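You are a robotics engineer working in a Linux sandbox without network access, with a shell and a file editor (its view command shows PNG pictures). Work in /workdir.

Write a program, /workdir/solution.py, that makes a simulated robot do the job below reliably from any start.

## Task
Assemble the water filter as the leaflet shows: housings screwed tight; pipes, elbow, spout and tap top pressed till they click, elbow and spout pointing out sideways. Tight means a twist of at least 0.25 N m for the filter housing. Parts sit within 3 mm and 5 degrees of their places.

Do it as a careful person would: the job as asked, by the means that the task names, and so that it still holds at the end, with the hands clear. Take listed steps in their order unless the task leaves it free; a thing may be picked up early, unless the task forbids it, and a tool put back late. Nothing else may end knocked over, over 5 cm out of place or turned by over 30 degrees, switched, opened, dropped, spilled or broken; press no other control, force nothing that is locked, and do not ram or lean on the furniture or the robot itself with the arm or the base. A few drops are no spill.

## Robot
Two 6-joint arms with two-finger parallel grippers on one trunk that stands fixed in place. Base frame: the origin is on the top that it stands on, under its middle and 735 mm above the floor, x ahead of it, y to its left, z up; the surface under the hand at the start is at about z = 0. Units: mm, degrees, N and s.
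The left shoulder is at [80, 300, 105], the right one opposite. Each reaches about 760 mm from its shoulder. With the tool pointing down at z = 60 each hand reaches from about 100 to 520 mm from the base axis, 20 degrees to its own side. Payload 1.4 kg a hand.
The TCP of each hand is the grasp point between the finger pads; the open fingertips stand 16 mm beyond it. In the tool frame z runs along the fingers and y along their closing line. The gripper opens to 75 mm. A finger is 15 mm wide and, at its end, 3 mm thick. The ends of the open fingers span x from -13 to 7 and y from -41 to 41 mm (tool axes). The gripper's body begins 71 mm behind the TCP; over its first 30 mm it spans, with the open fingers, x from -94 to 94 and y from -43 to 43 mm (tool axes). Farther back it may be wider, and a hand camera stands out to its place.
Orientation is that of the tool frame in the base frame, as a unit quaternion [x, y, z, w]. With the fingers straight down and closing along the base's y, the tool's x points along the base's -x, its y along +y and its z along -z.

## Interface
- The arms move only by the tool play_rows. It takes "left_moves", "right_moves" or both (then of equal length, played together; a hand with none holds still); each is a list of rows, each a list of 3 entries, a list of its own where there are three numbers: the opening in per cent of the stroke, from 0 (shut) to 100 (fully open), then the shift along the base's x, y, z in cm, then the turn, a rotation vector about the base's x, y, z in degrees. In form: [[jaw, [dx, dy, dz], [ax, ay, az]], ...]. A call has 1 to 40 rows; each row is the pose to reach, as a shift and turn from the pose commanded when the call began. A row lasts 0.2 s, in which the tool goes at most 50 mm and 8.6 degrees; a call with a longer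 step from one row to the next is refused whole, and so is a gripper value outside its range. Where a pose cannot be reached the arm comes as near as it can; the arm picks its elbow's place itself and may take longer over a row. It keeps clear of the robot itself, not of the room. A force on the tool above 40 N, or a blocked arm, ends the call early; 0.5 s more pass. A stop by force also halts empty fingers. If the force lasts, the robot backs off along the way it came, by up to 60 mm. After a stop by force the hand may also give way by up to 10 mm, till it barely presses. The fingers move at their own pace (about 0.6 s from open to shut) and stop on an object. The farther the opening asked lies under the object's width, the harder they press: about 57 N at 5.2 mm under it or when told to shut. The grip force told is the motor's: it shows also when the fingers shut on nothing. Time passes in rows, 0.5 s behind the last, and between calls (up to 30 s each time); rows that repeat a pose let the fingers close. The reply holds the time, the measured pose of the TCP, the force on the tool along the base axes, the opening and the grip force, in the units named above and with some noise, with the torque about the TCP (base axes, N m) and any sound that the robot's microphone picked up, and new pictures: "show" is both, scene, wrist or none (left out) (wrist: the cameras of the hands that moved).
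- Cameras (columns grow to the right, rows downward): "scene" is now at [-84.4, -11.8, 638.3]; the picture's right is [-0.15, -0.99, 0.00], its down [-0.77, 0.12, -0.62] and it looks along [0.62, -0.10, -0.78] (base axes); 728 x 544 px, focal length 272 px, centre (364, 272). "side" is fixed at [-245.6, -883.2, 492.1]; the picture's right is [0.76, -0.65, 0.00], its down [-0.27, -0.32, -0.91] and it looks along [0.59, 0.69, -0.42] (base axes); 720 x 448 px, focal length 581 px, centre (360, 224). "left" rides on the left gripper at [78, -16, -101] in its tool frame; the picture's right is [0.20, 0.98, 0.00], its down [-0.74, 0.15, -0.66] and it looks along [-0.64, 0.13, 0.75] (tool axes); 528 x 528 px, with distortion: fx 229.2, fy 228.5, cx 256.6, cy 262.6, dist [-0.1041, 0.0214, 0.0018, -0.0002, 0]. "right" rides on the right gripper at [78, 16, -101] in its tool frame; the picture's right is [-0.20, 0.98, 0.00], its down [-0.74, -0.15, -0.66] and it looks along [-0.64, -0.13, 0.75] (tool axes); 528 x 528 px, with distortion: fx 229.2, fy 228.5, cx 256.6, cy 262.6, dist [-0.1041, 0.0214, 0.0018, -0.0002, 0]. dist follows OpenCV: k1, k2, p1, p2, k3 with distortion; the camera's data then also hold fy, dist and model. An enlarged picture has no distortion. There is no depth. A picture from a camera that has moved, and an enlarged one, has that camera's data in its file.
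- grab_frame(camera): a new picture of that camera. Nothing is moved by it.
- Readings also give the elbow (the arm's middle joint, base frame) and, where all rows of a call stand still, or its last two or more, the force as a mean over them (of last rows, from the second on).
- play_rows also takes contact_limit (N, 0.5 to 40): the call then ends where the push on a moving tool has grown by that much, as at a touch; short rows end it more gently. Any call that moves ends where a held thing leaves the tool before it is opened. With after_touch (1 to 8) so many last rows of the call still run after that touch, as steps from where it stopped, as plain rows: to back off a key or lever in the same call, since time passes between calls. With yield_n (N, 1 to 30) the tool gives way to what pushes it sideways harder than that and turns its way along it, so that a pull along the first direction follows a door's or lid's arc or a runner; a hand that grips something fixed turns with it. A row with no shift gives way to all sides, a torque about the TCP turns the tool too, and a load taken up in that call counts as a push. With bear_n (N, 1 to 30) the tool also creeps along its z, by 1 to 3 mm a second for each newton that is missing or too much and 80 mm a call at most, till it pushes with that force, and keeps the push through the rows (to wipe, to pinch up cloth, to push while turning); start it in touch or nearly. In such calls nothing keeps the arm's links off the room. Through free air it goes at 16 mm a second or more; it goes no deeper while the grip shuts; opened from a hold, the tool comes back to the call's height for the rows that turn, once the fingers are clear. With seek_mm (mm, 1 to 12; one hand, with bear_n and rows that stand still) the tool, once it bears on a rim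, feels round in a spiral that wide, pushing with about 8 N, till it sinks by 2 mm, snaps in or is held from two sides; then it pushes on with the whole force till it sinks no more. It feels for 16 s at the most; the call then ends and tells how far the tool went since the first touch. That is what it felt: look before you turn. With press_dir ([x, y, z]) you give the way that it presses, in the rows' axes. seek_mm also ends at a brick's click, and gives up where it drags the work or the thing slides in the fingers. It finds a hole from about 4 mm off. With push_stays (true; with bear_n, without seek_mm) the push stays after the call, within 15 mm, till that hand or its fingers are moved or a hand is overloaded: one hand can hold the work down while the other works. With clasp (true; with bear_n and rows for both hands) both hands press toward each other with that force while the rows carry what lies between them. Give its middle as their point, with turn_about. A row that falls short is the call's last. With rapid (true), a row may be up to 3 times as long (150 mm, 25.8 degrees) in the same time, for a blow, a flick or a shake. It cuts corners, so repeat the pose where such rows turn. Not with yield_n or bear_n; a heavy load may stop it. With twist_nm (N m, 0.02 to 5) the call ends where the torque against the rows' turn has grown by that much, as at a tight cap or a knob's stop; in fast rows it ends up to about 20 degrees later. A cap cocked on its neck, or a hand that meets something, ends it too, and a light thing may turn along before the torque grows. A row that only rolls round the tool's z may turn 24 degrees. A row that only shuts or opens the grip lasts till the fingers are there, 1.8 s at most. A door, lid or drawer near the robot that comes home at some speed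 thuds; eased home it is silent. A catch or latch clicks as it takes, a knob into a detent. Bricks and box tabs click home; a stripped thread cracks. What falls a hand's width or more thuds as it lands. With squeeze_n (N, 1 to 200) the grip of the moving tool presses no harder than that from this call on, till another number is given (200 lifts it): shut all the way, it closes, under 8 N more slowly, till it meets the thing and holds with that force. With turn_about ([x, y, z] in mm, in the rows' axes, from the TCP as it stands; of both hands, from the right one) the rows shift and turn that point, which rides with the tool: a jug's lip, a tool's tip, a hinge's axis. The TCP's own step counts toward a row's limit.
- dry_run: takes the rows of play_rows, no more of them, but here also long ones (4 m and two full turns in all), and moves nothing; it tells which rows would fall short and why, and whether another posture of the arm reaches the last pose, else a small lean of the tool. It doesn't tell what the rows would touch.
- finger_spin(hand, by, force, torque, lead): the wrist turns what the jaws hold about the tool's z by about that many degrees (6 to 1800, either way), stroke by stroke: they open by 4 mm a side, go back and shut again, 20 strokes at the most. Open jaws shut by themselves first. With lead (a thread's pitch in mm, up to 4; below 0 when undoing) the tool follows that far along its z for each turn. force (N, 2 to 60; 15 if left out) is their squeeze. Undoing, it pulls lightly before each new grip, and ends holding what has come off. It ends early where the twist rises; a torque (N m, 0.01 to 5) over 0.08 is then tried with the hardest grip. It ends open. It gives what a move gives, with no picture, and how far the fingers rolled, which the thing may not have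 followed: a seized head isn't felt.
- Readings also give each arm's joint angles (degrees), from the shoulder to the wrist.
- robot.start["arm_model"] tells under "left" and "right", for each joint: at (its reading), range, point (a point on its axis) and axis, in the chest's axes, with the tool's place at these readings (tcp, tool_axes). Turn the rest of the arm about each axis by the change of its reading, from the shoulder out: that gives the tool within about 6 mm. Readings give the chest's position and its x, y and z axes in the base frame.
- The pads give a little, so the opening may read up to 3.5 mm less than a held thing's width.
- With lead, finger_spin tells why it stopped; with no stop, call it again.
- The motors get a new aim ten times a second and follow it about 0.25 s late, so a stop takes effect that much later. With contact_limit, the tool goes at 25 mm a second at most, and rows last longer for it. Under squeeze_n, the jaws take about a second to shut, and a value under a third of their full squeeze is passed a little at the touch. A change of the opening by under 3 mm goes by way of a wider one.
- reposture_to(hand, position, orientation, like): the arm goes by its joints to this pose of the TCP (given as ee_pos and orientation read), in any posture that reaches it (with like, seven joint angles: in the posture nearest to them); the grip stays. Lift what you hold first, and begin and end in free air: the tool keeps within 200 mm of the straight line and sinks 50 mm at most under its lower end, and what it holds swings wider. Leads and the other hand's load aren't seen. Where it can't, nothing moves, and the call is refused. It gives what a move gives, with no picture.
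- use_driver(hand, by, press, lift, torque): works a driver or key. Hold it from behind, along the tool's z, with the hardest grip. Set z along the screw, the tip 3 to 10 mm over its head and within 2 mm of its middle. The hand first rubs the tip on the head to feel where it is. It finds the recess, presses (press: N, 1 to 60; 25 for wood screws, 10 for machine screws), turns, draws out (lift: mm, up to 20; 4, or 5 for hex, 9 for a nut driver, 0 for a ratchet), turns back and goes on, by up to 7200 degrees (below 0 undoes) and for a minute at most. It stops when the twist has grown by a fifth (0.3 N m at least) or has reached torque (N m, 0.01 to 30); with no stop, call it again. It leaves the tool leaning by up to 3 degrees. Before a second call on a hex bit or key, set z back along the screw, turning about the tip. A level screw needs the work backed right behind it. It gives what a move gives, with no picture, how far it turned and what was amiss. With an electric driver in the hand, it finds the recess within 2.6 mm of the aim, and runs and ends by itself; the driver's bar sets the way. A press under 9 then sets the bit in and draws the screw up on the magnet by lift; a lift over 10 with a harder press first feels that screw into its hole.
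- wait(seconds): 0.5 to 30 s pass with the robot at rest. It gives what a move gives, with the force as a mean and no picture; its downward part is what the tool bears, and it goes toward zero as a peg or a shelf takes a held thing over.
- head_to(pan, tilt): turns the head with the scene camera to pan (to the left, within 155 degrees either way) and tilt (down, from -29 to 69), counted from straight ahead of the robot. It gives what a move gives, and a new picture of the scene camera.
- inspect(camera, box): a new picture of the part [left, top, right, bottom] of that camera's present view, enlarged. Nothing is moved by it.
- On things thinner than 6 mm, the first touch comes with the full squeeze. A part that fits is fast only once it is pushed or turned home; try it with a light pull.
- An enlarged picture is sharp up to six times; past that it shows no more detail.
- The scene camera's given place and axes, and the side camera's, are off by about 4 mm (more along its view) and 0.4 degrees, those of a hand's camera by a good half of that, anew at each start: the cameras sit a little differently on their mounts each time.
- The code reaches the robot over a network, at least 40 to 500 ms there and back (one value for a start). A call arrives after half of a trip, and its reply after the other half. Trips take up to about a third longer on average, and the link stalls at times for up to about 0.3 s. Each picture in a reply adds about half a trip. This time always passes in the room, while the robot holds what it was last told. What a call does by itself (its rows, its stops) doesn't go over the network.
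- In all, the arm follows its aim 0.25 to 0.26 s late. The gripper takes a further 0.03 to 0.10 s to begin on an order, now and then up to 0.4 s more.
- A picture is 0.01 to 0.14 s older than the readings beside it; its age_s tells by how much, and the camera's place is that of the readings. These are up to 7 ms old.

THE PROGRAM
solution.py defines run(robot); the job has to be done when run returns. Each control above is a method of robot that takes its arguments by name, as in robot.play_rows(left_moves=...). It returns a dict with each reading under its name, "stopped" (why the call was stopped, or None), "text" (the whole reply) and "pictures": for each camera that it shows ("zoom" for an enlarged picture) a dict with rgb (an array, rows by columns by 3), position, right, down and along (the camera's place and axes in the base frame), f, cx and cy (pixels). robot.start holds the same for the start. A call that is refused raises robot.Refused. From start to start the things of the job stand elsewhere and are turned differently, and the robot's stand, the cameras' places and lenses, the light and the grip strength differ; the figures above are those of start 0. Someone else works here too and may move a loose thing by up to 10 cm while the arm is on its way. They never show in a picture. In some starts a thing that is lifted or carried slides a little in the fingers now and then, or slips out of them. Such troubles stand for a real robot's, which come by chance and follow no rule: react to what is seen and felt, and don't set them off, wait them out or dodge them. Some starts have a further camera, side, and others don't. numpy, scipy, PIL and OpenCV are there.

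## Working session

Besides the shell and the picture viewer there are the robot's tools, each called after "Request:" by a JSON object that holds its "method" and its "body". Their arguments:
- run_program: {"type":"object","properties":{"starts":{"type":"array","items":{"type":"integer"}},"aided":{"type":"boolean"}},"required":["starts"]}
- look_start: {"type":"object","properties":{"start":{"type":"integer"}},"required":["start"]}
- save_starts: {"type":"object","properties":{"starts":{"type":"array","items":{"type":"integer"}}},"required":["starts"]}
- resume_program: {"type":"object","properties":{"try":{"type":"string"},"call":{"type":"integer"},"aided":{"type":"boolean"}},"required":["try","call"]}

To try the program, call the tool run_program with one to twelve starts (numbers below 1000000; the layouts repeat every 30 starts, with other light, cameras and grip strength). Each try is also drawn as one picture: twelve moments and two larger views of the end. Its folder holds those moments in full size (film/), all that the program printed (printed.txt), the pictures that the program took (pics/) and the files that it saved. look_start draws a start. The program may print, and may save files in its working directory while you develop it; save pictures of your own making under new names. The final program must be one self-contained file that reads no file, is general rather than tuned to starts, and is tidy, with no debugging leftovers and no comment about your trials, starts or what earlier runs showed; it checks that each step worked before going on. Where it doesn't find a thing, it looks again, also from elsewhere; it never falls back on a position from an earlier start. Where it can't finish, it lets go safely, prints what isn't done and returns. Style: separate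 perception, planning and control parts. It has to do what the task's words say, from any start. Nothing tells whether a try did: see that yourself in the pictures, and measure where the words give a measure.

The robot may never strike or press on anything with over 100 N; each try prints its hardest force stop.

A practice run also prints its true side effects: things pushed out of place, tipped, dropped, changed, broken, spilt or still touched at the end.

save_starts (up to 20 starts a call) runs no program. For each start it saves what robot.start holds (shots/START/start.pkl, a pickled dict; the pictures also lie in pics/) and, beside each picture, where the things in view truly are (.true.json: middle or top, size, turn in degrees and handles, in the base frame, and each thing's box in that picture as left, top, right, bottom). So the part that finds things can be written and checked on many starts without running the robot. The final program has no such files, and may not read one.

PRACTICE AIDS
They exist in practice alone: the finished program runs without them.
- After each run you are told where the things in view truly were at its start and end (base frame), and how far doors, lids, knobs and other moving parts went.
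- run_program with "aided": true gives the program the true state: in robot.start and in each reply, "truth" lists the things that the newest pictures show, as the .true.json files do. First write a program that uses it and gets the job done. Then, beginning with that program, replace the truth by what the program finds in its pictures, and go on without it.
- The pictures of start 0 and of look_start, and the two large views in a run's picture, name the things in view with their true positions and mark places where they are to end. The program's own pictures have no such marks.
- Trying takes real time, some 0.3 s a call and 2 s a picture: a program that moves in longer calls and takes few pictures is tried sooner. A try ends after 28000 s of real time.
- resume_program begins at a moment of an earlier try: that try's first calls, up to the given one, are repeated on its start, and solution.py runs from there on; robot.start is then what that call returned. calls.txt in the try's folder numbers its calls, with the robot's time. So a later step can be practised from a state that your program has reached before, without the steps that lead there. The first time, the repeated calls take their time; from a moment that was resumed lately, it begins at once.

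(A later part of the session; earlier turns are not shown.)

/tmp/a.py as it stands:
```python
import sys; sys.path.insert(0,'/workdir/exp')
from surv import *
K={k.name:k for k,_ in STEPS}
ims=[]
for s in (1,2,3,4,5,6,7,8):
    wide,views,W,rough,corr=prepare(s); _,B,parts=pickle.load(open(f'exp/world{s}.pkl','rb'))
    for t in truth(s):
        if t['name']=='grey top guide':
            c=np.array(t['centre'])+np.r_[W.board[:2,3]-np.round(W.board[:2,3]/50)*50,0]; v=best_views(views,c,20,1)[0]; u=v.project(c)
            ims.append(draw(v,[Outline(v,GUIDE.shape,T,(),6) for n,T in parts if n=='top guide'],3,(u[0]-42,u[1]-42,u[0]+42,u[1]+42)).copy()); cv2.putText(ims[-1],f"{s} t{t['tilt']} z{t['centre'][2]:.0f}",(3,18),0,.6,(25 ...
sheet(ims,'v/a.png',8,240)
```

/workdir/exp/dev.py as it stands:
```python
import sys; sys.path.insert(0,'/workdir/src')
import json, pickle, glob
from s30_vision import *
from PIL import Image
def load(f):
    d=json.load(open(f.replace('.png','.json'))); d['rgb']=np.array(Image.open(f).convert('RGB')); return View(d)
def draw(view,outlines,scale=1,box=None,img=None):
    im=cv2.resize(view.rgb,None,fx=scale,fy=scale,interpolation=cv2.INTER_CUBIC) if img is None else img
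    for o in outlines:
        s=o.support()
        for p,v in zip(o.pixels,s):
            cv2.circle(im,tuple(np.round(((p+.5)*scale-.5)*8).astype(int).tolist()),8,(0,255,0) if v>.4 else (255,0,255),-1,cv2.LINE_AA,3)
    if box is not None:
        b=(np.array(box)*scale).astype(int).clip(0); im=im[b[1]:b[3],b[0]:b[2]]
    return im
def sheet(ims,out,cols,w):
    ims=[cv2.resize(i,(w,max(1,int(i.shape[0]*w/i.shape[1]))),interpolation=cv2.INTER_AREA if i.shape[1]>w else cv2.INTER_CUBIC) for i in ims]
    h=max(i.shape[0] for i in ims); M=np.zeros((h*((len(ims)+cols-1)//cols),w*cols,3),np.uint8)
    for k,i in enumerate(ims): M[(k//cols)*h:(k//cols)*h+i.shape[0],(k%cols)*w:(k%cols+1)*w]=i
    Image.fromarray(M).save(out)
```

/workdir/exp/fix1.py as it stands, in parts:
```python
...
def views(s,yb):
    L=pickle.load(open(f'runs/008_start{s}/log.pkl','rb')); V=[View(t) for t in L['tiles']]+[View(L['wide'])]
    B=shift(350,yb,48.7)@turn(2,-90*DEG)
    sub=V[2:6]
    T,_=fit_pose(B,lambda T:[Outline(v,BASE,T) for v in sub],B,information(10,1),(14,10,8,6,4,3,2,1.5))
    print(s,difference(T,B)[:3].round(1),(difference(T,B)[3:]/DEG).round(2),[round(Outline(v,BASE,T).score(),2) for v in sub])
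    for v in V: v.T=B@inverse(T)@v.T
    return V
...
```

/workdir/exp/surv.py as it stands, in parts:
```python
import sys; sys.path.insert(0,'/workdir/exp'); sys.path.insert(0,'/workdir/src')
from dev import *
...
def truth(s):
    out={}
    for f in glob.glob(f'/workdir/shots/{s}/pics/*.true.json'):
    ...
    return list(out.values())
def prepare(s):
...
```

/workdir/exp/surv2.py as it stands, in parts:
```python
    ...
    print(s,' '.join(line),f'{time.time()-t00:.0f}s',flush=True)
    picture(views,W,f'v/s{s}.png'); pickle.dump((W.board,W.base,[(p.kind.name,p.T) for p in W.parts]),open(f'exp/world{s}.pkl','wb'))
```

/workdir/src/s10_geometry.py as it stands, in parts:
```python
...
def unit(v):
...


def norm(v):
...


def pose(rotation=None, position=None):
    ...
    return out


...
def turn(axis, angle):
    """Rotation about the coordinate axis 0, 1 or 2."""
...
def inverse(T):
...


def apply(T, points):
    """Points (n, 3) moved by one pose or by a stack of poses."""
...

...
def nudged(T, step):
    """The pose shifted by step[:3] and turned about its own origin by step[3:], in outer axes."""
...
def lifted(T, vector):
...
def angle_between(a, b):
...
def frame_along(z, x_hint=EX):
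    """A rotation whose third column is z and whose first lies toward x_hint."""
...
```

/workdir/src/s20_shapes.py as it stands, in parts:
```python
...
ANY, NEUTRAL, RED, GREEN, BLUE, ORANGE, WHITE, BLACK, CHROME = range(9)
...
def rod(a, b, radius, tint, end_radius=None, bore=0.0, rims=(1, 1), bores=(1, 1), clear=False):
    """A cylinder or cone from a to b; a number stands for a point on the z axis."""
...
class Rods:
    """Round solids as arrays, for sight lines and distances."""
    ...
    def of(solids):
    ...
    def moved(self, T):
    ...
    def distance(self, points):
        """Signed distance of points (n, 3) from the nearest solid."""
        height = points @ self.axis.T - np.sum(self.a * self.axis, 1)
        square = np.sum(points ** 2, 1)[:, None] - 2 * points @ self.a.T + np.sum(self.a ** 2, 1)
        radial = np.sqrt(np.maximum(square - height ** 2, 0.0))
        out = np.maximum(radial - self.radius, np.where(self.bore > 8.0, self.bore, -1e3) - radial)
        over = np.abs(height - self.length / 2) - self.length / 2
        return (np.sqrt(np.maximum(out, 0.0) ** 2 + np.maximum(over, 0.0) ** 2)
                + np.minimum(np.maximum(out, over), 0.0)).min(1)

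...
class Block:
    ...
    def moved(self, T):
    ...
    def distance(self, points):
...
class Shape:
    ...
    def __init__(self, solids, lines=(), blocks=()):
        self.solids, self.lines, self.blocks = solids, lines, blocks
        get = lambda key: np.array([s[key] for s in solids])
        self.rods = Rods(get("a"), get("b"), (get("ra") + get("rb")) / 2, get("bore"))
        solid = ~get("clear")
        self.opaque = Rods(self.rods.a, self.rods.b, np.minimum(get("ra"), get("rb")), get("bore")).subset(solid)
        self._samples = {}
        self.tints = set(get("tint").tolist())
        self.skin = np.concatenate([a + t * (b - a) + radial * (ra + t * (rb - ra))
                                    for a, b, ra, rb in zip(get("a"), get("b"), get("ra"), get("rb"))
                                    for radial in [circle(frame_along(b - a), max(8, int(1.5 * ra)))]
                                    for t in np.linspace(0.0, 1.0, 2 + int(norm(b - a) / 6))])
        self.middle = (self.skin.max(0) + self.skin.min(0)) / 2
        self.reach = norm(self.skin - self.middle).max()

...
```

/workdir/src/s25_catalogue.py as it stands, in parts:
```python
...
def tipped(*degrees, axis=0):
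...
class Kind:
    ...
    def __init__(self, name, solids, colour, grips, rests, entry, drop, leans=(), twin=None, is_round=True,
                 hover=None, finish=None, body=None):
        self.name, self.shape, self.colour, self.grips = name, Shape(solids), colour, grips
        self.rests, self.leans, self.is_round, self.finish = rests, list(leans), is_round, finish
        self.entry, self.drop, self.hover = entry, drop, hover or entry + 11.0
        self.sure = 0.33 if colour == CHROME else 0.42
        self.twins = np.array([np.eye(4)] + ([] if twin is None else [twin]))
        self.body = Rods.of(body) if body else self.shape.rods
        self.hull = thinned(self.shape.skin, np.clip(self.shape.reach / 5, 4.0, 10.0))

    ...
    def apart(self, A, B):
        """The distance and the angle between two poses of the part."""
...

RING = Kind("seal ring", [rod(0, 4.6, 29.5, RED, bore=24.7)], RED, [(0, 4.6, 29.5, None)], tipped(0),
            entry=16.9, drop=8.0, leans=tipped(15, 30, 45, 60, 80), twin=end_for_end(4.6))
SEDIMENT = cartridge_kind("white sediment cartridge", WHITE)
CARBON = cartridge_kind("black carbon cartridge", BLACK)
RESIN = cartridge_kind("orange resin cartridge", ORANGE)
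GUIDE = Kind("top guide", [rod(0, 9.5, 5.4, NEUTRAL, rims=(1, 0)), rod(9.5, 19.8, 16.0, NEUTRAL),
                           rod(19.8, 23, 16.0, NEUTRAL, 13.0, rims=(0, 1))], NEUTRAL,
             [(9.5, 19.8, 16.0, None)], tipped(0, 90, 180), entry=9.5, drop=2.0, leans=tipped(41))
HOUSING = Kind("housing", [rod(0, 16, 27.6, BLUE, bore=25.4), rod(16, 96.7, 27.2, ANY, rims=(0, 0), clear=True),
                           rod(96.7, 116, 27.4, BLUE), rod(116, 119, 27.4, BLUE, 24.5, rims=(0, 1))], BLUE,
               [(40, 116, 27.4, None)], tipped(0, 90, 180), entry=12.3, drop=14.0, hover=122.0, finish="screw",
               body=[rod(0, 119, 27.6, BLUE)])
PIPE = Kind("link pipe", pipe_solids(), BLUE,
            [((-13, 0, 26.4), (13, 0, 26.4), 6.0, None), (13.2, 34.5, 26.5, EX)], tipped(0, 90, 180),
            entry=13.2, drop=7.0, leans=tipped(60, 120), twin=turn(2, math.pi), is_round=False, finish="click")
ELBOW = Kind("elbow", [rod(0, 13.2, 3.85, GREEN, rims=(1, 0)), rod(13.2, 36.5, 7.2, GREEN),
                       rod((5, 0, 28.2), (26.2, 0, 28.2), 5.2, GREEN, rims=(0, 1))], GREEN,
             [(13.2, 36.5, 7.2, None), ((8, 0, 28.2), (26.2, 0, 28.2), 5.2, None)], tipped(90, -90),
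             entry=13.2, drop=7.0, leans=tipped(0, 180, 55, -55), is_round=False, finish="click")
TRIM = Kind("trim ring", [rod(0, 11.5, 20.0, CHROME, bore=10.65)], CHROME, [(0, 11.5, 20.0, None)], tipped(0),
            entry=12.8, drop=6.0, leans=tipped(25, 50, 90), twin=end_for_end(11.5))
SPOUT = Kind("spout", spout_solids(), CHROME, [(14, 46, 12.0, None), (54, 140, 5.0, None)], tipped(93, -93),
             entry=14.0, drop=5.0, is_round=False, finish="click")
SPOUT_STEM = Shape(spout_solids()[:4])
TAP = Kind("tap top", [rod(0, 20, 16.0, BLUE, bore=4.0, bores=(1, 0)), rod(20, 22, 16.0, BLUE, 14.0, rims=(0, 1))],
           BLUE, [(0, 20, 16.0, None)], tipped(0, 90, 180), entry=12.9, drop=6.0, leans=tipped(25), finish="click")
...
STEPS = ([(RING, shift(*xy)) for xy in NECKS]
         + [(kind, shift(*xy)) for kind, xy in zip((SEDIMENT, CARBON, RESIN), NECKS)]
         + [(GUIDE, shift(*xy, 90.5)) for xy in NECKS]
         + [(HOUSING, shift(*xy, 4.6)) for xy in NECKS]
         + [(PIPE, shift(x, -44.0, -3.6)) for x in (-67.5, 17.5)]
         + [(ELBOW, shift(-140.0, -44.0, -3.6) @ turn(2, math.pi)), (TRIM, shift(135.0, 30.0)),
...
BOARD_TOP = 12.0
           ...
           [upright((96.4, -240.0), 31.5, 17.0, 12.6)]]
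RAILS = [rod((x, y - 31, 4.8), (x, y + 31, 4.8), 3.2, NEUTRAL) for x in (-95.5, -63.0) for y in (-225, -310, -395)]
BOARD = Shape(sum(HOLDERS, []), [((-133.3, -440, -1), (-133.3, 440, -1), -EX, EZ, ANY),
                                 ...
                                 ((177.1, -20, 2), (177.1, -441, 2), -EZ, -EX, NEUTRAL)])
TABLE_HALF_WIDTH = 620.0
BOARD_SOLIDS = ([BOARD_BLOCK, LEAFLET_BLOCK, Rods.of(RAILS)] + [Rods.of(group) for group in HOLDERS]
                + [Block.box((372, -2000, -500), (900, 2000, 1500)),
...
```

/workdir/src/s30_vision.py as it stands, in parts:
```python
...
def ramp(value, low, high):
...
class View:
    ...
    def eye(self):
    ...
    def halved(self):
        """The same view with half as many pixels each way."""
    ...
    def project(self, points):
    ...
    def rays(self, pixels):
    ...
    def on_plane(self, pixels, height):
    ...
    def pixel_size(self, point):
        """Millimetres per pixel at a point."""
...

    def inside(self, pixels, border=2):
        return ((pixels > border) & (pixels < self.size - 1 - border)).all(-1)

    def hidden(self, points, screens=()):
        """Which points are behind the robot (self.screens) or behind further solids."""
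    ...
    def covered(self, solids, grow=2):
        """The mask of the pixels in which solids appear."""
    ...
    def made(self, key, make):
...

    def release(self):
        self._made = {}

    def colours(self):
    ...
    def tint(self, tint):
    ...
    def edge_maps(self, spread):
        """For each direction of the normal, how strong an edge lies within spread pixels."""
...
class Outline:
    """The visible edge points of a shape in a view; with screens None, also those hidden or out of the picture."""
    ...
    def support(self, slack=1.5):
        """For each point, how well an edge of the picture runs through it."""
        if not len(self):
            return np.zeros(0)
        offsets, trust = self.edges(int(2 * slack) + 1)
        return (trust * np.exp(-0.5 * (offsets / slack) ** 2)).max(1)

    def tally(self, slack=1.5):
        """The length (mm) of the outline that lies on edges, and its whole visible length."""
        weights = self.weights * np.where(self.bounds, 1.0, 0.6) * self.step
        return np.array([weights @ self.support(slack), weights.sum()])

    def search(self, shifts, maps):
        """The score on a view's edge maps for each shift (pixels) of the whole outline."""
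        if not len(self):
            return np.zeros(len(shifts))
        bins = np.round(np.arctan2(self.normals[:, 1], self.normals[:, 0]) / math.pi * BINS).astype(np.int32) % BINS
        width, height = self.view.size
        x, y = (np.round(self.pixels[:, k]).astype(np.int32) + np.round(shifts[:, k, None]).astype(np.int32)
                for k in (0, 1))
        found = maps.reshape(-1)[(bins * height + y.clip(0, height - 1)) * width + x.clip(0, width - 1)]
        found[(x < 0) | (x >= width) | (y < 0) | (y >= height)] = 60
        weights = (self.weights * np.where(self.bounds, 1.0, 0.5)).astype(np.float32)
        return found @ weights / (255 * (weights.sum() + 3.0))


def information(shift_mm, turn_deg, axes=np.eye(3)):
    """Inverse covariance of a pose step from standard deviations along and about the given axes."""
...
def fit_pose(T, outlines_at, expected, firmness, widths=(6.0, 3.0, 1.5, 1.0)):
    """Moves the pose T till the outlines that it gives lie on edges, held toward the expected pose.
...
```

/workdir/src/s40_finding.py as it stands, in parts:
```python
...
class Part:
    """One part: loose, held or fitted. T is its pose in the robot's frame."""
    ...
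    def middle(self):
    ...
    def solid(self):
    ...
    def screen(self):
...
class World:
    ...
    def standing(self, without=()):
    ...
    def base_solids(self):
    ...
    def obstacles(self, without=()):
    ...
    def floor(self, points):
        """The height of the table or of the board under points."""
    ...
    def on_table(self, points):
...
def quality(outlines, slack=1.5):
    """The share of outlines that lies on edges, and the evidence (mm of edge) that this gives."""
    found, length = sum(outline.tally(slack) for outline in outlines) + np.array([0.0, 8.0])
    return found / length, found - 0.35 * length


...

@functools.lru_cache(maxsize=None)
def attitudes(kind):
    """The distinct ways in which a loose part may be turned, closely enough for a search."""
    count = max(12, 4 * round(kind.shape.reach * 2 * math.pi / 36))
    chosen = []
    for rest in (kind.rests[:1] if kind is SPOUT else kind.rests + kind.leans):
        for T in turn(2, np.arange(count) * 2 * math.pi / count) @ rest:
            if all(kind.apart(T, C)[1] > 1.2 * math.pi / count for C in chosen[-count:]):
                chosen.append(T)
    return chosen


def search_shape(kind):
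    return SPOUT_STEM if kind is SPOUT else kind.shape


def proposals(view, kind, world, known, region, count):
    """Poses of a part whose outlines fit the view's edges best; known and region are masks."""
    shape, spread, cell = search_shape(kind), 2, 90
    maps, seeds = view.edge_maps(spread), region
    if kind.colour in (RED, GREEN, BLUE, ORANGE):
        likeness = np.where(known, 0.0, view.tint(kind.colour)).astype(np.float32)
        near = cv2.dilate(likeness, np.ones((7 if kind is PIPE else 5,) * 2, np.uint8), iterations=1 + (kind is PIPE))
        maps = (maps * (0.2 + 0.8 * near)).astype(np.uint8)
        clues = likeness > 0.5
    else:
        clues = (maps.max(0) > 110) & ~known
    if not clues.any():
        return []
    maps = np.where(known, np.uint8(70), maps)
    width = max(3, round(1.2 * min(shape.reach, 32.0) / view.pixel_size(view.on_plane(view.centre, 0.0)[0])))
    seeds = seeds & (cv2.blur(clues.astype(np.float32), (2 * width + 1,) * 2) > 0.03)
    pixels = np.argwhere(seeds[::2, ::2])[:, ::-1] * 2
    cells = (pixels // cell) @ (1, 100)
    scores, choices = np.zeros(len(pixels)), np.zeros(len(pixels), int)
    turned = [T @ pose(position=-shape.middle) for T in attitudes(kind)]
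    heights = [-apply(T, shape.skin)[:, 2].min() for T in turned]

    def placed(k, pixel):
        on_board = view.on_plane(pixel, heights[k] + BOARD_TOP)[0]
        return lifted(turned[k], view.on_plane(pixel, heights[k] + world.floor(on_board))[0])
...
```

View /workdir/v/a.png

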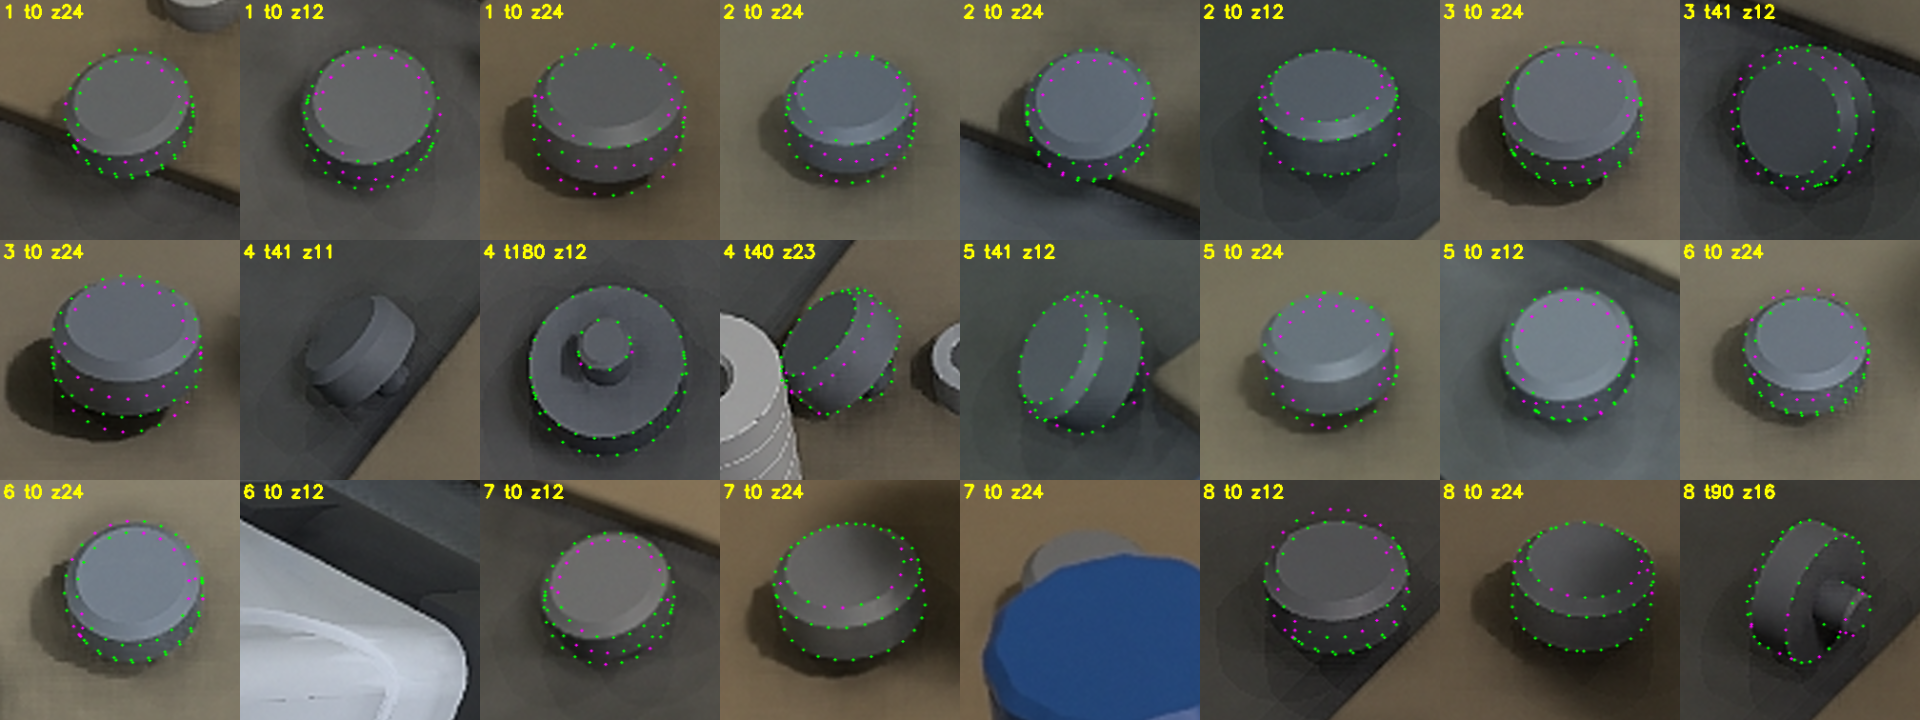

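```bash
cd /workdir && python3 - <<'EOF'
s=open('src/s40_finding.py').read()
i=s.index('@functools.lru_cache(maxsize=None)\ndef attitudes')
s=s[:i]+'''@functools.lru_cache(maxsize=None)
def attitudes(kind):
    """The ways in which a loose part may be turned about its middle, closely enough for a search:
    the number of the rest or lean, the rotation, and the height of the middle."""
    shape, chosen = search_shape(kind), []
    count = 4 * int(np.clip(round(shape.reach / 6), 3, 15))
    for group, rest in enumerate(kind.rests[:1] if kind is SPOUT else kind.rests + kind.leans):
        for T in turn(2, np.arange(count) * 2 * math.pi / count) @ rest @ pose(position=-shape.middle):
            if all(kind.apart(T, C)[1] > 1.2 * math.pi / count for g, C, _ in chosen if g == group):
                chosen.append((group, T, -apply(T, shape.skin)[:, 2].min()))
    return chosen


def search_shape(kind):
    return SPOUT_STEM if kind is SPOUT else kind.shape


def search_maps(view, kind, known):
    """The view's edges as far as they could be those of the part."""
    maps = view.edge_maps(2)
    if kind.colour in (RED, GREEN, BLUE, ORANGE):
        width = 2 * round((9.0 if kind is PIPE else 1.0) / view.table_scale()) + 5
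        likeness = np.where(known, 0.0, view.tint(kind.colour)).astype(np.float32)
        maps = (maps * (0.2 + 0.8 * cv2.dilate(likeness, np.ones((width, width), np.uint8)))).astype(np.uint8)
    return np.where(known, np.uint8(70), maps)


def standing_at(view, world, attitude, pixel):
    """The pose of a part that has its middle at a pixel."""
    _, T, height = attitude
    return lifted(T, view.on_plane(pixel, height + world.floor(view.on_plane(pixel, height + BOARD_TOP)[0]))[0])


def likely_spots(view, kind, world, known, region, count):
    """Where the part's outline fits the view's edges best: scores and points. known and region are masks."""
    shape, maps = search_shape(kind), search_maps(view, kind, known)
    width = max(3, round(min(shape.reach, 32.0) / view.table_scale()))
    density = lambda mask: cv2.blur((mask & ~known).astype(np.float32), (2 * width + 1,) * 2)
    if kind.colour in (RED, GREEN, BLUE, ORANGE):
        region = region & (density(view.tint(kind.colour) > 0.5) > 0.03)
    else:
        region = region & (density(maps.max(0) > 110) > 0.1) & (density(view.tint(kind.colour) > 0.5) > 0.2)
    stride = 2 if shape.reach < 40 else 3
    pixels = np.argwhere(region[::stride, ::stride])[:, ::-1] * stride
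    cells = (pixels // 122) @ (1, 100)
    scores, choices, ways = np.zeros(len(pixels)), np.zeros(len(pixels), int), attitudes(kind)
    for name in np.unique(cells):
        members = np.nonzero(cells == name)[0]
        centre = pixels[members].mean(0).round()
        for k, way in enumerate(ways):
            outline = Outline(view, shape, standing_at(view, world, way, centre), None, max(3.5, shape.reach / 10))
            found = outline.search(pixels[members] - centre, maps)
            choices[members[found > scores[members]]] = k
            scores[members] = np.maximum(scores[members], found)
    spots = []
    while len(spots) < count and len(scores) and scores.max() > 0.33:
        k = scores.argmax()
        spots.append((scores[k], apply(standing_at(view, world, ways[choices[k]], pixels[k]), shape.middle)))
        scores[norm(pixels - pixels[k]) < 0.5 * width + 2] = 0.0
    return spots


def come_to_rest(kind, T, eye, ground):
    """The part moved along the line of sight to the lowest place where it is clear of the ground."""
    skin = apply(T, kind.shape.skin)
    skin = skin[np.argsort(skin[:, 2])[:400:2]] if kind is not SPOUT else skin[::3]
    ray = eye - skin.mean(0)
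    ray = ray / max(ray[2], 0.2 * norm(ray))
    rises = -skin[:, 2].min() / ray[2] + np.arange(0.0, 62.0, 2.0)
    for lot in (rises[:12], rises[12:]):
        gaps = ground.gaps(skin + lot[:, None, None] * ray, far=2.0).min(1)
        if gaps.max() > -1.2:
            k = np.argmax(gaps > -1.2)
            return lifted(T, ray * (lot[k] - gaps[k]))
    return lifted(T, ray * (rises[0] + BOARD_TOP))


def best_views(views, point, reach, count):
    """The views that have a point farthest inside them."""
    room = [min(view.project(point).min(), (view.size - view.project(point)).min()) * view.pixel_size(point)
            - 200.0 * view.hidden(point[None])[0] for view in views]
    return [views[k] for k in np.argsort(room)[::-1][:count] if room[k] > -0.5 * reach - 200.0]


def fit_resting(view, kind, T, ground, screens, tilt, widths=((3.0, 2.0), (1.5, 1.0)), shape=None):
    """Fits a part that rests on the ground, tilting it by about so many degrees: its pose and its quality."""
    shape = shape or kind.shape
    centred = pose(position=shape.middle)
    outlines_at = lambda M: [Outline(view, shape, M @ inverse(centred), screens)]
    expected = T
    for stage in widths:
        M = come_to_rest(kind, T, view.eye, ground) @ centred
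        firmness = information((8.0, 8.0, 1.5), 1.0, frame_along(view.eye - M[:3, 3]))
        firmness[3:, 3:] = information(1.0, (tilt, tilt, 15.0))[3:, 3:]
        T = fit_pose(M, outlines_at, pose(expected[:3, :3], M[:3, 3]), firmness, stage)[0] @ inverse(centred)
    outlines = outlines_at(T @ centred)
    share, evidence = quality(outlines)
    sunk = ground.gaps(apply(T, kind.hull)).min()
    doubt = min(1.0, outlines[0].share / 0.3) * ramp(sunk, -8.0, -4.0)
    return T, share * doubt, min(evidence, evidence * doubt)


def turn_spout(view, T, ground, screens):
    """With its stem found, tries the spout's hook all the way round."""
    maps, tried = view.edge_maps(3), []
    shifts = np.array(list(itertools.product(range(-6, 7, 2), repeat=2)))
    for roll in np.arange(0, 360, 12) * DEG:
        rolled = T @ turn(2, roll)
        for pitch in {0.0, math.asin(np.clip(-rolled[2, 0] * 0.42 - rolled[2, 2], 0.0, 1.0))}:
            C = nudged(rolled, np.r_[0, 0, 0, pitch * unit(np.cross(rolled[:3, 2], EZ))])
            tried.append((Outline(view, SPOUT.shape, C, screens).search(shifts, maps).max(), C))
    tried.sort(key=lambda entry: -entry[0])
    return max((fit_resting(view, SPOUT, C, ground, screens, 8.0, ((6.0, 3.0), (2.0, 1.2))) for _, C in tried[:4]),
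               key=lambda fit: fit[2])


class Finder:
    """Looks for parts in a set of views."""

    def __init__(self, views, world):
        self.views, self.world = views, world
        self.small = [view.halved() if view.table_scale() < 0.95 else view for view in views]

    def spots(self, kind, count, known, near):
        found = []
        for view in self.small:
            grid = np.stack(np.meshgrid(*(np.arange(0, n, 4) for n in view.size)), -1)
            region = self.world.on_table(view.on_plane(grid, 25.0))
            if near is not None:
                region &= norm(np.cross(view.rays(grid), near[0] - view.eye)) < near[1]
            region = np.kron(region.reshape(grid.shape[:2]), np.ones((4, 4), bool))[:view.size[1], :view.size[0]]
            if region.any():
                found += likely_spots(view, kind, self.world, view.covered(known + view.screens, 1), region, count)
        chosen = []
        for _, point in sorted(found, key=lambda spot: -spot[0]):
            if all(norm(np.cross(unit(point - self.views[0].eye), point - c)) > 9.0 for c in chosen):
                chosen.append(point)
        return chosen[:count]

    def identify(self, kind, point, ground, screens, known):
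        """The best fit of a part round a point: pose, share of its outline seen, evidence."""
        shape = search_shape(kind)
        fits = [(None, 0.0, -1e9)]
        for view in best_views(self.views, point, shape.reach, 1):
            maps = view.made(("search", kind.name, len(known)), lambda: search_maps(view, kind, view.covered(known, 0)))
            span = np.arange(-5, 6) * max(1, round(1.3 / view.pixel_size(point)))
            shifts, centre, best = np.array(list(itertools.product(span, span))), view.project(point), {}
            for way in attitudes(kind):
                outline = Outline(view, shape, standing_at(view, self.world, way, centre), None, max(4.0, shape.reach / 7))
                found = outline.search(shifts, maps)
                best.setdefault(way[0], []).append((found.max(), centre + shifts[found.argmax()], way))
            ranked = [sorted(group, key=lambda entry: -entry[0]) for group in best.values()]
            tried = sorted((entry for group in ranked for entry in group[:2]), key=lambda entry: -entry[0])
            for score, pixel, way in tried[:4] + [entry for entry in tried[4:] if entry[2][0] == 0][:1]:
                if score > 0.7 * tried[0][0]:
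                    T, stable = standing_at(view, self.world, way, pixel), way[0] < len(kind.rests)
                    T, share, evidence = fit_resting(view, kind, T, ground, screens, 4.0 if stable else 12.0, shape=shape)
                    fits.append((T, share, evidence - (0.0 if stable else 4.0 + 0.08 * abs(evidence))))
            if kind is SPOUT and max(fit[1] for fit in fits) > 0.25:
                return turn_spout(view, max(fits, key=lambda fit: fit[2])[0], ground, screens)
        return max(fits, key=lambda fit: fit[2])

    def candidates(self, kind, count, near=None, without=()):
        """Fits of a part, best first. near: (point, radius) narrows the search."""
        world = self.world
        known = world.fittings + world.base_solids() + [part.screen() for part in world.standing(without)]
        rims = [BOARD_RIM.moved(world.board)] if kind.colour not in (RED, GREEN, BLUE, ORANGE) else []
        ground, screens = world.obstacles(without), world.screens(without)
        fits = [self.identify(kind, point, ground, screens, known) for point in self.spots(kind, count, known + rims, near)]
        for view in self.views:
            view.release("search")
        return sorted((fit for fit in fits if fit[1] > kind.sure), key=lambda fit: -fit[2])

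    def add(self, kind, wanted, near=None):
        """Enters up to so many further parts of a kind into the world, and returns them."""
        added = []
        for T, share, _ in self.candidates(kind, 3 + 3 * wanted, near):
            part = Part(kind, T)
            if len(added) < wanted and not any(coincide(part, known) for known in self.world.standing()):
                part.share = share  #DEV
                added.append(part)
                self.world.parts.append(part)
        return added

    def add_missing(self):
        for kind, wanted in missing_parts(self.world).items():
            self.add(kind, wanted)


def coincide(part, known):
    """Whether a part would take up the room of another."""
    if part.kind is known.kind and norm(part.middle - known.middle) < 0.7 * min(part.kind.shape.reach, 40.0):
        return True
    return (known.solid().distance(apply(part.T, part.kind.hull)) < -0.5).mean() > 0.12


def missing_parts(world):
    """How many parts of each kind are not accounted for, the most telling kinds first."""
    counts = {kind: sum(k is kind for k, _ in STEPS) - sum(part.kind is kind for part in world.parts)
              for kind in (HOUSING, RESIN, RING, ELBOW, PIPE, TAP, SEDIMENT, CARBON, SPOUT, TRIM, GUIDE)}
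    return {kind: count for kind, count in counts.items() if count > 0}
'''
open('src/s40_finding.py','w').write(s)
s=open('src/s30_vision.py').read()
s=s.replace('''    def inside(self''','''    def table_scale(self):
        """Millimetres per pixel where the middle of the picture meets the table."""
        return min(self.pixel_size(self.on_plane(self.size / 2, 0.0)[0]), 1500.0 / self.f[0])

    def inside(self''')
s=s.replace('''    def release(self):
        self._made = {}
''','''    def release(self, name):
        self._made = {key: value for key, value in self._made.items() if key[0] != name}
''')
open('src/s30_vision.py','w').write(s)
s=open('src/s25_catalogue.py').read()
s=s.replace('''TABLE_HALF_WIDTH = 620.0
''','''BOARD_RIM = Rods.of([rod((*a, -5), (*b, -5), 6.0, ANY) for a, b in zip(
    ((-133, -449), (-133, 449), (371, 620), (371, -449)), ((-133, 449), (371, 449), (371, -449), (-133, -449)))])
TABLE_HALF_WIDTH = 620.0
''')
open('src/s25_catalogue.py','w').write(s)
EOF
export OMP_NUM_THREADS=1 OPENBLAS_NUM_THREADS=1; (python3 exp/surv2.py 0 1 2 3 4 > /tmp/o1 2>&1 &  python3 exp/surv2.py 5 6 7 8 9 > /tmp/o2 2>&1; wait); cat /tmp/o1 /tmp/o2; python3 /tmp/a.py
```

```text
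0 housi[0.61/2 0.54/2 0.53/3] orang[0.82/1] seal[0.90/8 0.90/7 0.89/8] elbow[0.74] link[0.74/2 0.73/1] tap[0.81] white[0.87/1] black[0.90/1] spout[0.56] trim[0.70/1] top[0.78/1 0.70/1 0.75/1] 16s
1 housi[0.63/6 0.61/6 0.60/6] orang[0.87/7] seal[0.88/8 0.89/12 0.89/12] elbow[0.76] link[0.71/7 0.45/8] tap[0.66] white[0.80/7] black[0.93/7] spout[0.55] trim[0.78/8] top[0.75/7 0.79/6 0.64/7] 15s
2 housi[0.62/3 0.63/3 0.56/4] orang[0.84/3] seal[0.90/4 0.90/8 0.88/8] elbow[0.68] link[0.66/4 0.63/3] tap[0.74] white[0.88/3] black[0.89/4] spout[0.53] trim[0.75/3] top[0.80/4 0.70/4 0.73/4] 15s
3 housi[0.63/7 0.60/7 0.52/8] orang[0.84/8] seal[0.90/14 0.85/9 0.88/14] elbow[0.46] link[0.65/10 0.65/8] tap[0.72] white[0.78/8] black[0.93/9] spout[0.56] trim[0.57/8] top[0.81/9 0.76/8 0.67/9] 16s
4 housi[0.59/6 0.57/7 0.57/7] orang[0.89/6] seal[0.90/6 0.91/6 0.68/6] elbow[0.71] link[0.71/3 0.67/4] tap[0.82] white[0.80/4] black[0.92/3] spout[0.61] trim[0.55/119/t24] top[0.84/6 0.72/4 0.60/4] 14s
5 housi[0.63/5 0.58/6 0.50/7] orang[0.86/5] seal[0.88/7 0.87/8 0.86/8] elbow[0.71] link[0.73/6 0.62/6] tap[0.67] white[0.84/5] black[0.86/6] spout[0.48] trim[0.82/7] top[0.77/6 0.68/5 0.73/8] 15s
6 housi[0.72/6 0.68/6 0.59/4] orang[0.81/5] seal[0.88/7 0.89/10 0.90/9] elbow[0.78] link[0.62/6 0.48/13] tap[0.64] white[0.85/5] black[0.89/3] spout[0.58] trim[0.71/4] top[0.74/5 0.68/5 0.47/437/t39] 16s
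7 housi[0.60/4 0.57/4 0.57/4] orang[0.89/3] seal[0.87/5 0.87/8 0.90/8] elbow[0.82] link[0.67/4 0.62/4] tap[0.70] white[0.82/4] black[0.94/4] spout[0.50] trim[0.69/240/t52] top[0.82/4 0.71/4 MISS] 15s
8 housi[0.59/12 0.56/12 0.53/12] orang[0.86/10] seal[0.91/10 0.91/10 0.89/9] elbow[0.76] link[0.68/9 0.64/10] tap[0.76] white[0.83/8] black[0.92/9] spout[0.55] trim[0.76/11] top[0.79/7 0.80/7 0.66/7] 16s
9 housi[0.62/2 0.62/2 0.56/2] orang[0.85/3] seal[0.89/4 0.89/9 0.90/8] elbow[0.73] link[0.69/3 0.64/3] tap[0.72] white[0.90/3] black[0.94/3] spout[0.60] trim[0.70/3] top[0.82/4 0.82/4 0.75/3] 14s
```

```bash
cd /workdir && cat > /tmp/a.py <<'EOF'
import sys; sys.path.insert(0,'/workdir/exp')
from surv import *
K={k.name:k for k,_ in STEPS}
ims=[]
for s in range(10):
    wide,views,W,rough,corr=prepare(s); _,B,parts=pickle.load(open(f'exp/world{s}.pkl','rb'))
    def crop(k,T,w):
        c=apply(T,k.shape.middle); v=best_views(views,c,20,1)[0]; u=v.project(c); w=w/v.pixel_size(c); u=u.clip(w,v.size-w)
        ims.append(draw(v,[Outline(v,K[n].shape,T,(),7) for n,T in parts],2,(u[0]-w,u[1]-w,u[0]+w,u[1]+w)).copy()); cv2.putText(ims[-1],f"{s} {k.name} z{c[2]:.0f} t{angle_between(T[:3,2],EZ)/DEG:.0f}",(3,28),0,w/150,(255,255,0),2)
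    for n,T in parts:
        if n=='spout': crop(SPOUT,T,110)
        if (n,s) in (('trim ring',4),('trim ring',7),('elbow',3),('link pipe',6),('link pipe',1)): crop(K[n],T,60)
    if s==6: crop(GUIDE,parts[-1][1],60)
    if s==7: crop(TRIM,pose(position=[t for t in truth(s) if 'trim' in t['name']][0]['centre']),60)
sheet(ims,'v/a.png',7,285)
print([ (t['centre'],t['foot_top_z']) for t in truth(0) if 'seal' in t['name']], [apply(T,RING.shape.middle) for n,T in pickle.load(open(f'exp/world0.pkl','rb'))[2] if n=='seal ring'])
EOF
python3 /tmp/a.py
```

```text
[([270.0, -323.0, 23.0], [20.0, 25.0]), ([270.0, -408.0, 23.0], [20.0, 25.0]), ([270.0, -493.0, 23.0], [20.0, 25.0])] [array([ 274. , -411.8,   17.2]), array([ 273.6, -325.6,   17.6]), array([ 273.8, -497.1,   17. ])]
```

View /workdir/v/a.png

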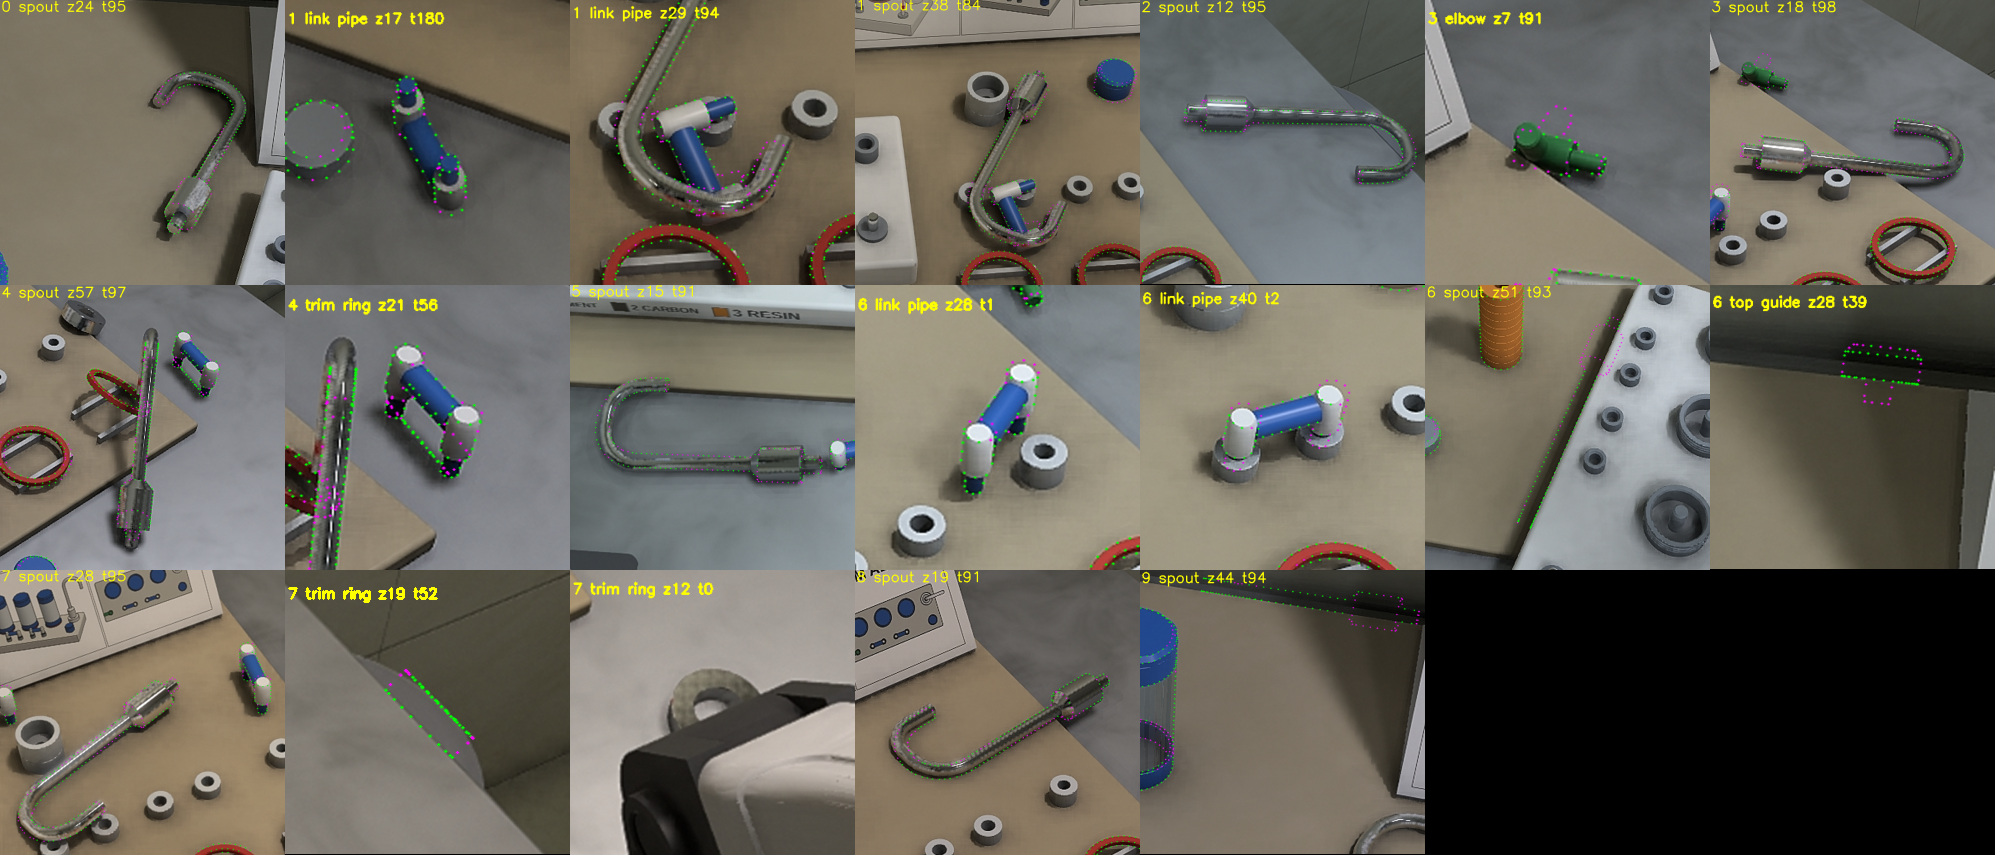

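```bash
cd /workdir && python3 - <<'EOF'
s=open('src/s30_vision.py').read()
s=s.replace('''    def tally(self, slack=1.5):
        """The length (mm) of the outline that lies on edges, and its whole visible length."""
        weights = self.weights * np.where(self.bounds, 1.0, 0.6) * self.step
        return np.array([weights @ self.support(slack), weights.sum()])
''','''    def lengths(self):
        """The length (mm) that each point stands for; inner edges count for less."""
        return self.weights * np.where(self.bounds, 1.0, 0.6) * self.step

    def rate(self, support):
        """From the support of each point (..., n) to a share. The weakest third of the outline, by place
        or by direction, counts extra, so that a mere pair of straight lines does not pass for a part."""
        lengths, offsets = self.lengths(), self.pixels - self.pixels.mean(0)
        axis = np.linalg.eigh(offsets.T @ offsets)[1][:, 1]
        along = offsets @ axis
        place = np.minimum(3 * (along - along.min()) / (np.ptp(along) + 1e-6), 2).astype(int)
        way = np.round(np.arctan2(self.normals @ axis, self.normals @ (-axis[1], axis[0])) / math.pi * 3).astype(int) % 3
        groups = np.c_[np.ones(len(self)), np.eye(3)[place], np.eye(3)[way]] * lengths[:, None]
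        groups = groups[:, groups.sum(0) > 0.07 * lengths.sum()]
        shares = support @ (groups / (groups.sum(0) + 0.5)).astype(np.float32)
        return (0.6 * shares[..., 0] + 0.4 * shares.min(-1)) * lengths.sum() / (lengths.sum() + 8.0)

    def tally(self, slack=1.5):
        """The length (mm) of the outline that lies on edges, and its whole visible length."""
        if len(self) < 4:
            return np.zeros(2)
        return np.array([self.rate(self.support(slack)), 1.0]) * self.lengths().sum()
''')
s=s.replace('''        if not len(self):
            return np.zeros(len(shifts))''','''        if len(self) < 4:
            return np.zeros(len(shifts))''')
s=s.replace('''        weights = (self.weights * np.where(self.bounds, 1.0, 0.5)).astype(np.float32)
        return found @ weights / (255 * (weights.sum() + 3.0))''','''        return self.rate(found) / 255''')
open('src/s30_vision.py','w').write(s)
s=open('src/s40_finding.py').read()
s=s.replace("+ np.array([0.0, 8.0])\n    return found / length, found - 0.35 * length","+ np.array([0.0, 1e-6])\n    return found / length, found - 0.3 * length")
s=s.replace("skin = skin[np.argsort(skin[:, 2])[:400:2]] if kind is not SPOUT else skin[::3]","skin = skin[np.argsort(skin[:, 2])[:300]] if kind is not SPOUT else skin[::3]")
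s=s.replace("scores.max() > 0.33","scores.max() > 0.3")
open('src/s40_finding.py','w').write(s)
s=open('src/s20_shapes.py').read()
s=s.replace("np.where(self.bore > 8.0, self.bore, -1e3) - radial)","hollow - radial)")
s=s.replace("        out = np.maximum(radial - self.radius, hollow","        hollow = np.where(self.bore > 8.0, self.bore, np.where(self.bore > 0.0, self.bore + 2.5, -1e3))\n        out = np.maximum(radial - self.radius, hollow")
s=s.replace("np.linspace(0.0, 1.0, 2 + int(norm(b - a) / 6))","np.linspace(0.0, 1.0, 2 + round(norm(b - a) / 6))")
open('src/s20_shapes.py','w').write(s)
s=open('src/s25_catalogue.py').read()
s=s.replace("leans=tipped(0, 180, 55, -55), is_round=False, finish=\"click\")","leans=tipped(0, 180, 55, -55) + tipped(-90, axis=1), is_round=False, finish=\"click\")")
s=s.replace("rod((x, y - 31, 4.8), (x, y + 31, 4.8), 3.2, NEUTRAL)","rod((x, y - 31, 4.4), (x, y + 31, 4.4), 3.6, NEUTRAL)")
s=s.replace("self.sure = 0.33 if colour == CHROME else 0.42","self.sure = 0.3 if colour == CHROME else 0.36")
open('src/s25_catalogue.py','w').write(s)
EOF
export OMP_NUM_THREADS=1 OPENBLAS_NUM_THREADS=1; (python3 exp/surv2.py 0 1 2 3 4 > /tmp/o1 2>&1 &  python3 exp/surv2.py 5 6 7 8 9 > /tmp/o2 2>&1; wait); cat /tmp/o1 /tmp/o2; python3 /tmp/a.py
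```

```text
0 housi[0.56/2 0.51/2 0.47/3] orang[0.77/1] seal[0.90/1 0.90/2 0.87/1] elbow[0.72] link[0.70/2 0.66/1] tap[0.78] white[0.85/1] black[0.88/1] spout[0.52] trim[0.66/1] top[0.75/1 0.65/1 0.70/1] 17s
1 housi[0.57/6 0.56/6 0.55/6] orang[0.85/7] seal[0.89/8 0.86/8 0.86/7] elbow[0.74] link[0.61/7 MISS] tap[0.62] white[0.75/7] black[0.91/7] spout[0.45] trim[0.71/8] top[0.77/6 0.70/7 0.62/7] 16s
2 housi[0.58/3 0.57/3 0.51/4] orang[0.80/3] seal[0.89/4 0.88/4 0.86/4] elbow[0.64] link[0.61/3 0.62/4] tap[0.69] white[0.85/3] black[0.86/4] spout[0.45] trim[0.68/3] top[0.76/4 0.67/4 0.69/4] 16s
3 housi[0.59/7 0.54/7 0.46/8] orang[0.81/8] seal[0.88/9 0.84/9 0.83/9] elbow[0.42] link[0.60/10 0.54/8] tap[0.70] white[0.70/8] black[0.91/9] spout[0.52] trim[0.53/8] top[0.78/9 0.72/8 0.63/9] 16s
4 housi[0.54/6 0.54/7 0.53/7] orang[0.85/6] seal[0.90/5 0.89/4 0.50/29/t66] elbow[0.69] link[0.68/3 0.65/4] tap[0.78] white[0.78/4] black[0.91/3] spout[0.47] trim[0.60/4] top[0.80/6 0.67/4 0.58/4] 15s
5 housi[0.55/5 0.51/6 0.40/7] orang[0.83/5] seal[0.86/6 0.85/6 0.85/7] elbow[0.69] link[0.70/6 0.55/6] tap[0.64] white[0.83/5] black[0.75/6] spout[0.42] trim[0.78/7] top[0.71/6 0.64/5 0.68/8] 16s
6 housi[0.65/6 0.65/6 0.53/4] orang[0.78/5] seal[0.86/7 0.85/7 0.86/6] elbow[0.75] link[0.58/6 0.54/5] tap[0.59] white[0.81/5] black[0.85/3] spout[0.39] trim[0.63/4] top[0.75/5 0.65/5 0.64/242] 17s
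7 housi[0.56/4 0.51/4 0.50/4] orang[0.86/3] seal[0.87/4 0.88/4 0.86/4] elbow[0.79] link[0.60/4 0.54/4] tap[0.69] white[0.80/4] black[0.93/4] spout[0.47] trim[0.44/796/t42] top[0.68/4 MISS MISS] 17s
8 housi[0.54/12 0.52/12 0.48/12] orang[0.84/10] seal[0.91/10 0.89/10 0.88/9] elbow[0.70] link[0.64/9 0.59/10] tap[0.73] white[0.81/8] black[0.91/9] spout[0.50] trim[0.73/11] top[0.76/7 0.75/7 0.61/7] 15s
9 housi[0.57/2 0.57/2 0.50/2] orang[0.82/3] seal[0.87/4 0.86/4 0.87/3] elbow[0.71] link[0.64/3 0.53/3] tap[0.68] white[0.88/3] black[0.92/3] spout[0.50] trim[0.66/3] top[0.81/4 0.80/4 0.69/3] 15s
[([270.0, -323.0, 23.0], [20.0, 25.0]), ([270.0, -408.0, 23.0], [20.0, 25.0]), ([270.0, -493.0, 23.0], [20.0, 25.0])] [array([ 271. , -323.5,   22.1]), array([ 271.1, -408.8,   22.2]), array([ 270.9, -493.5,   22. ])]
```

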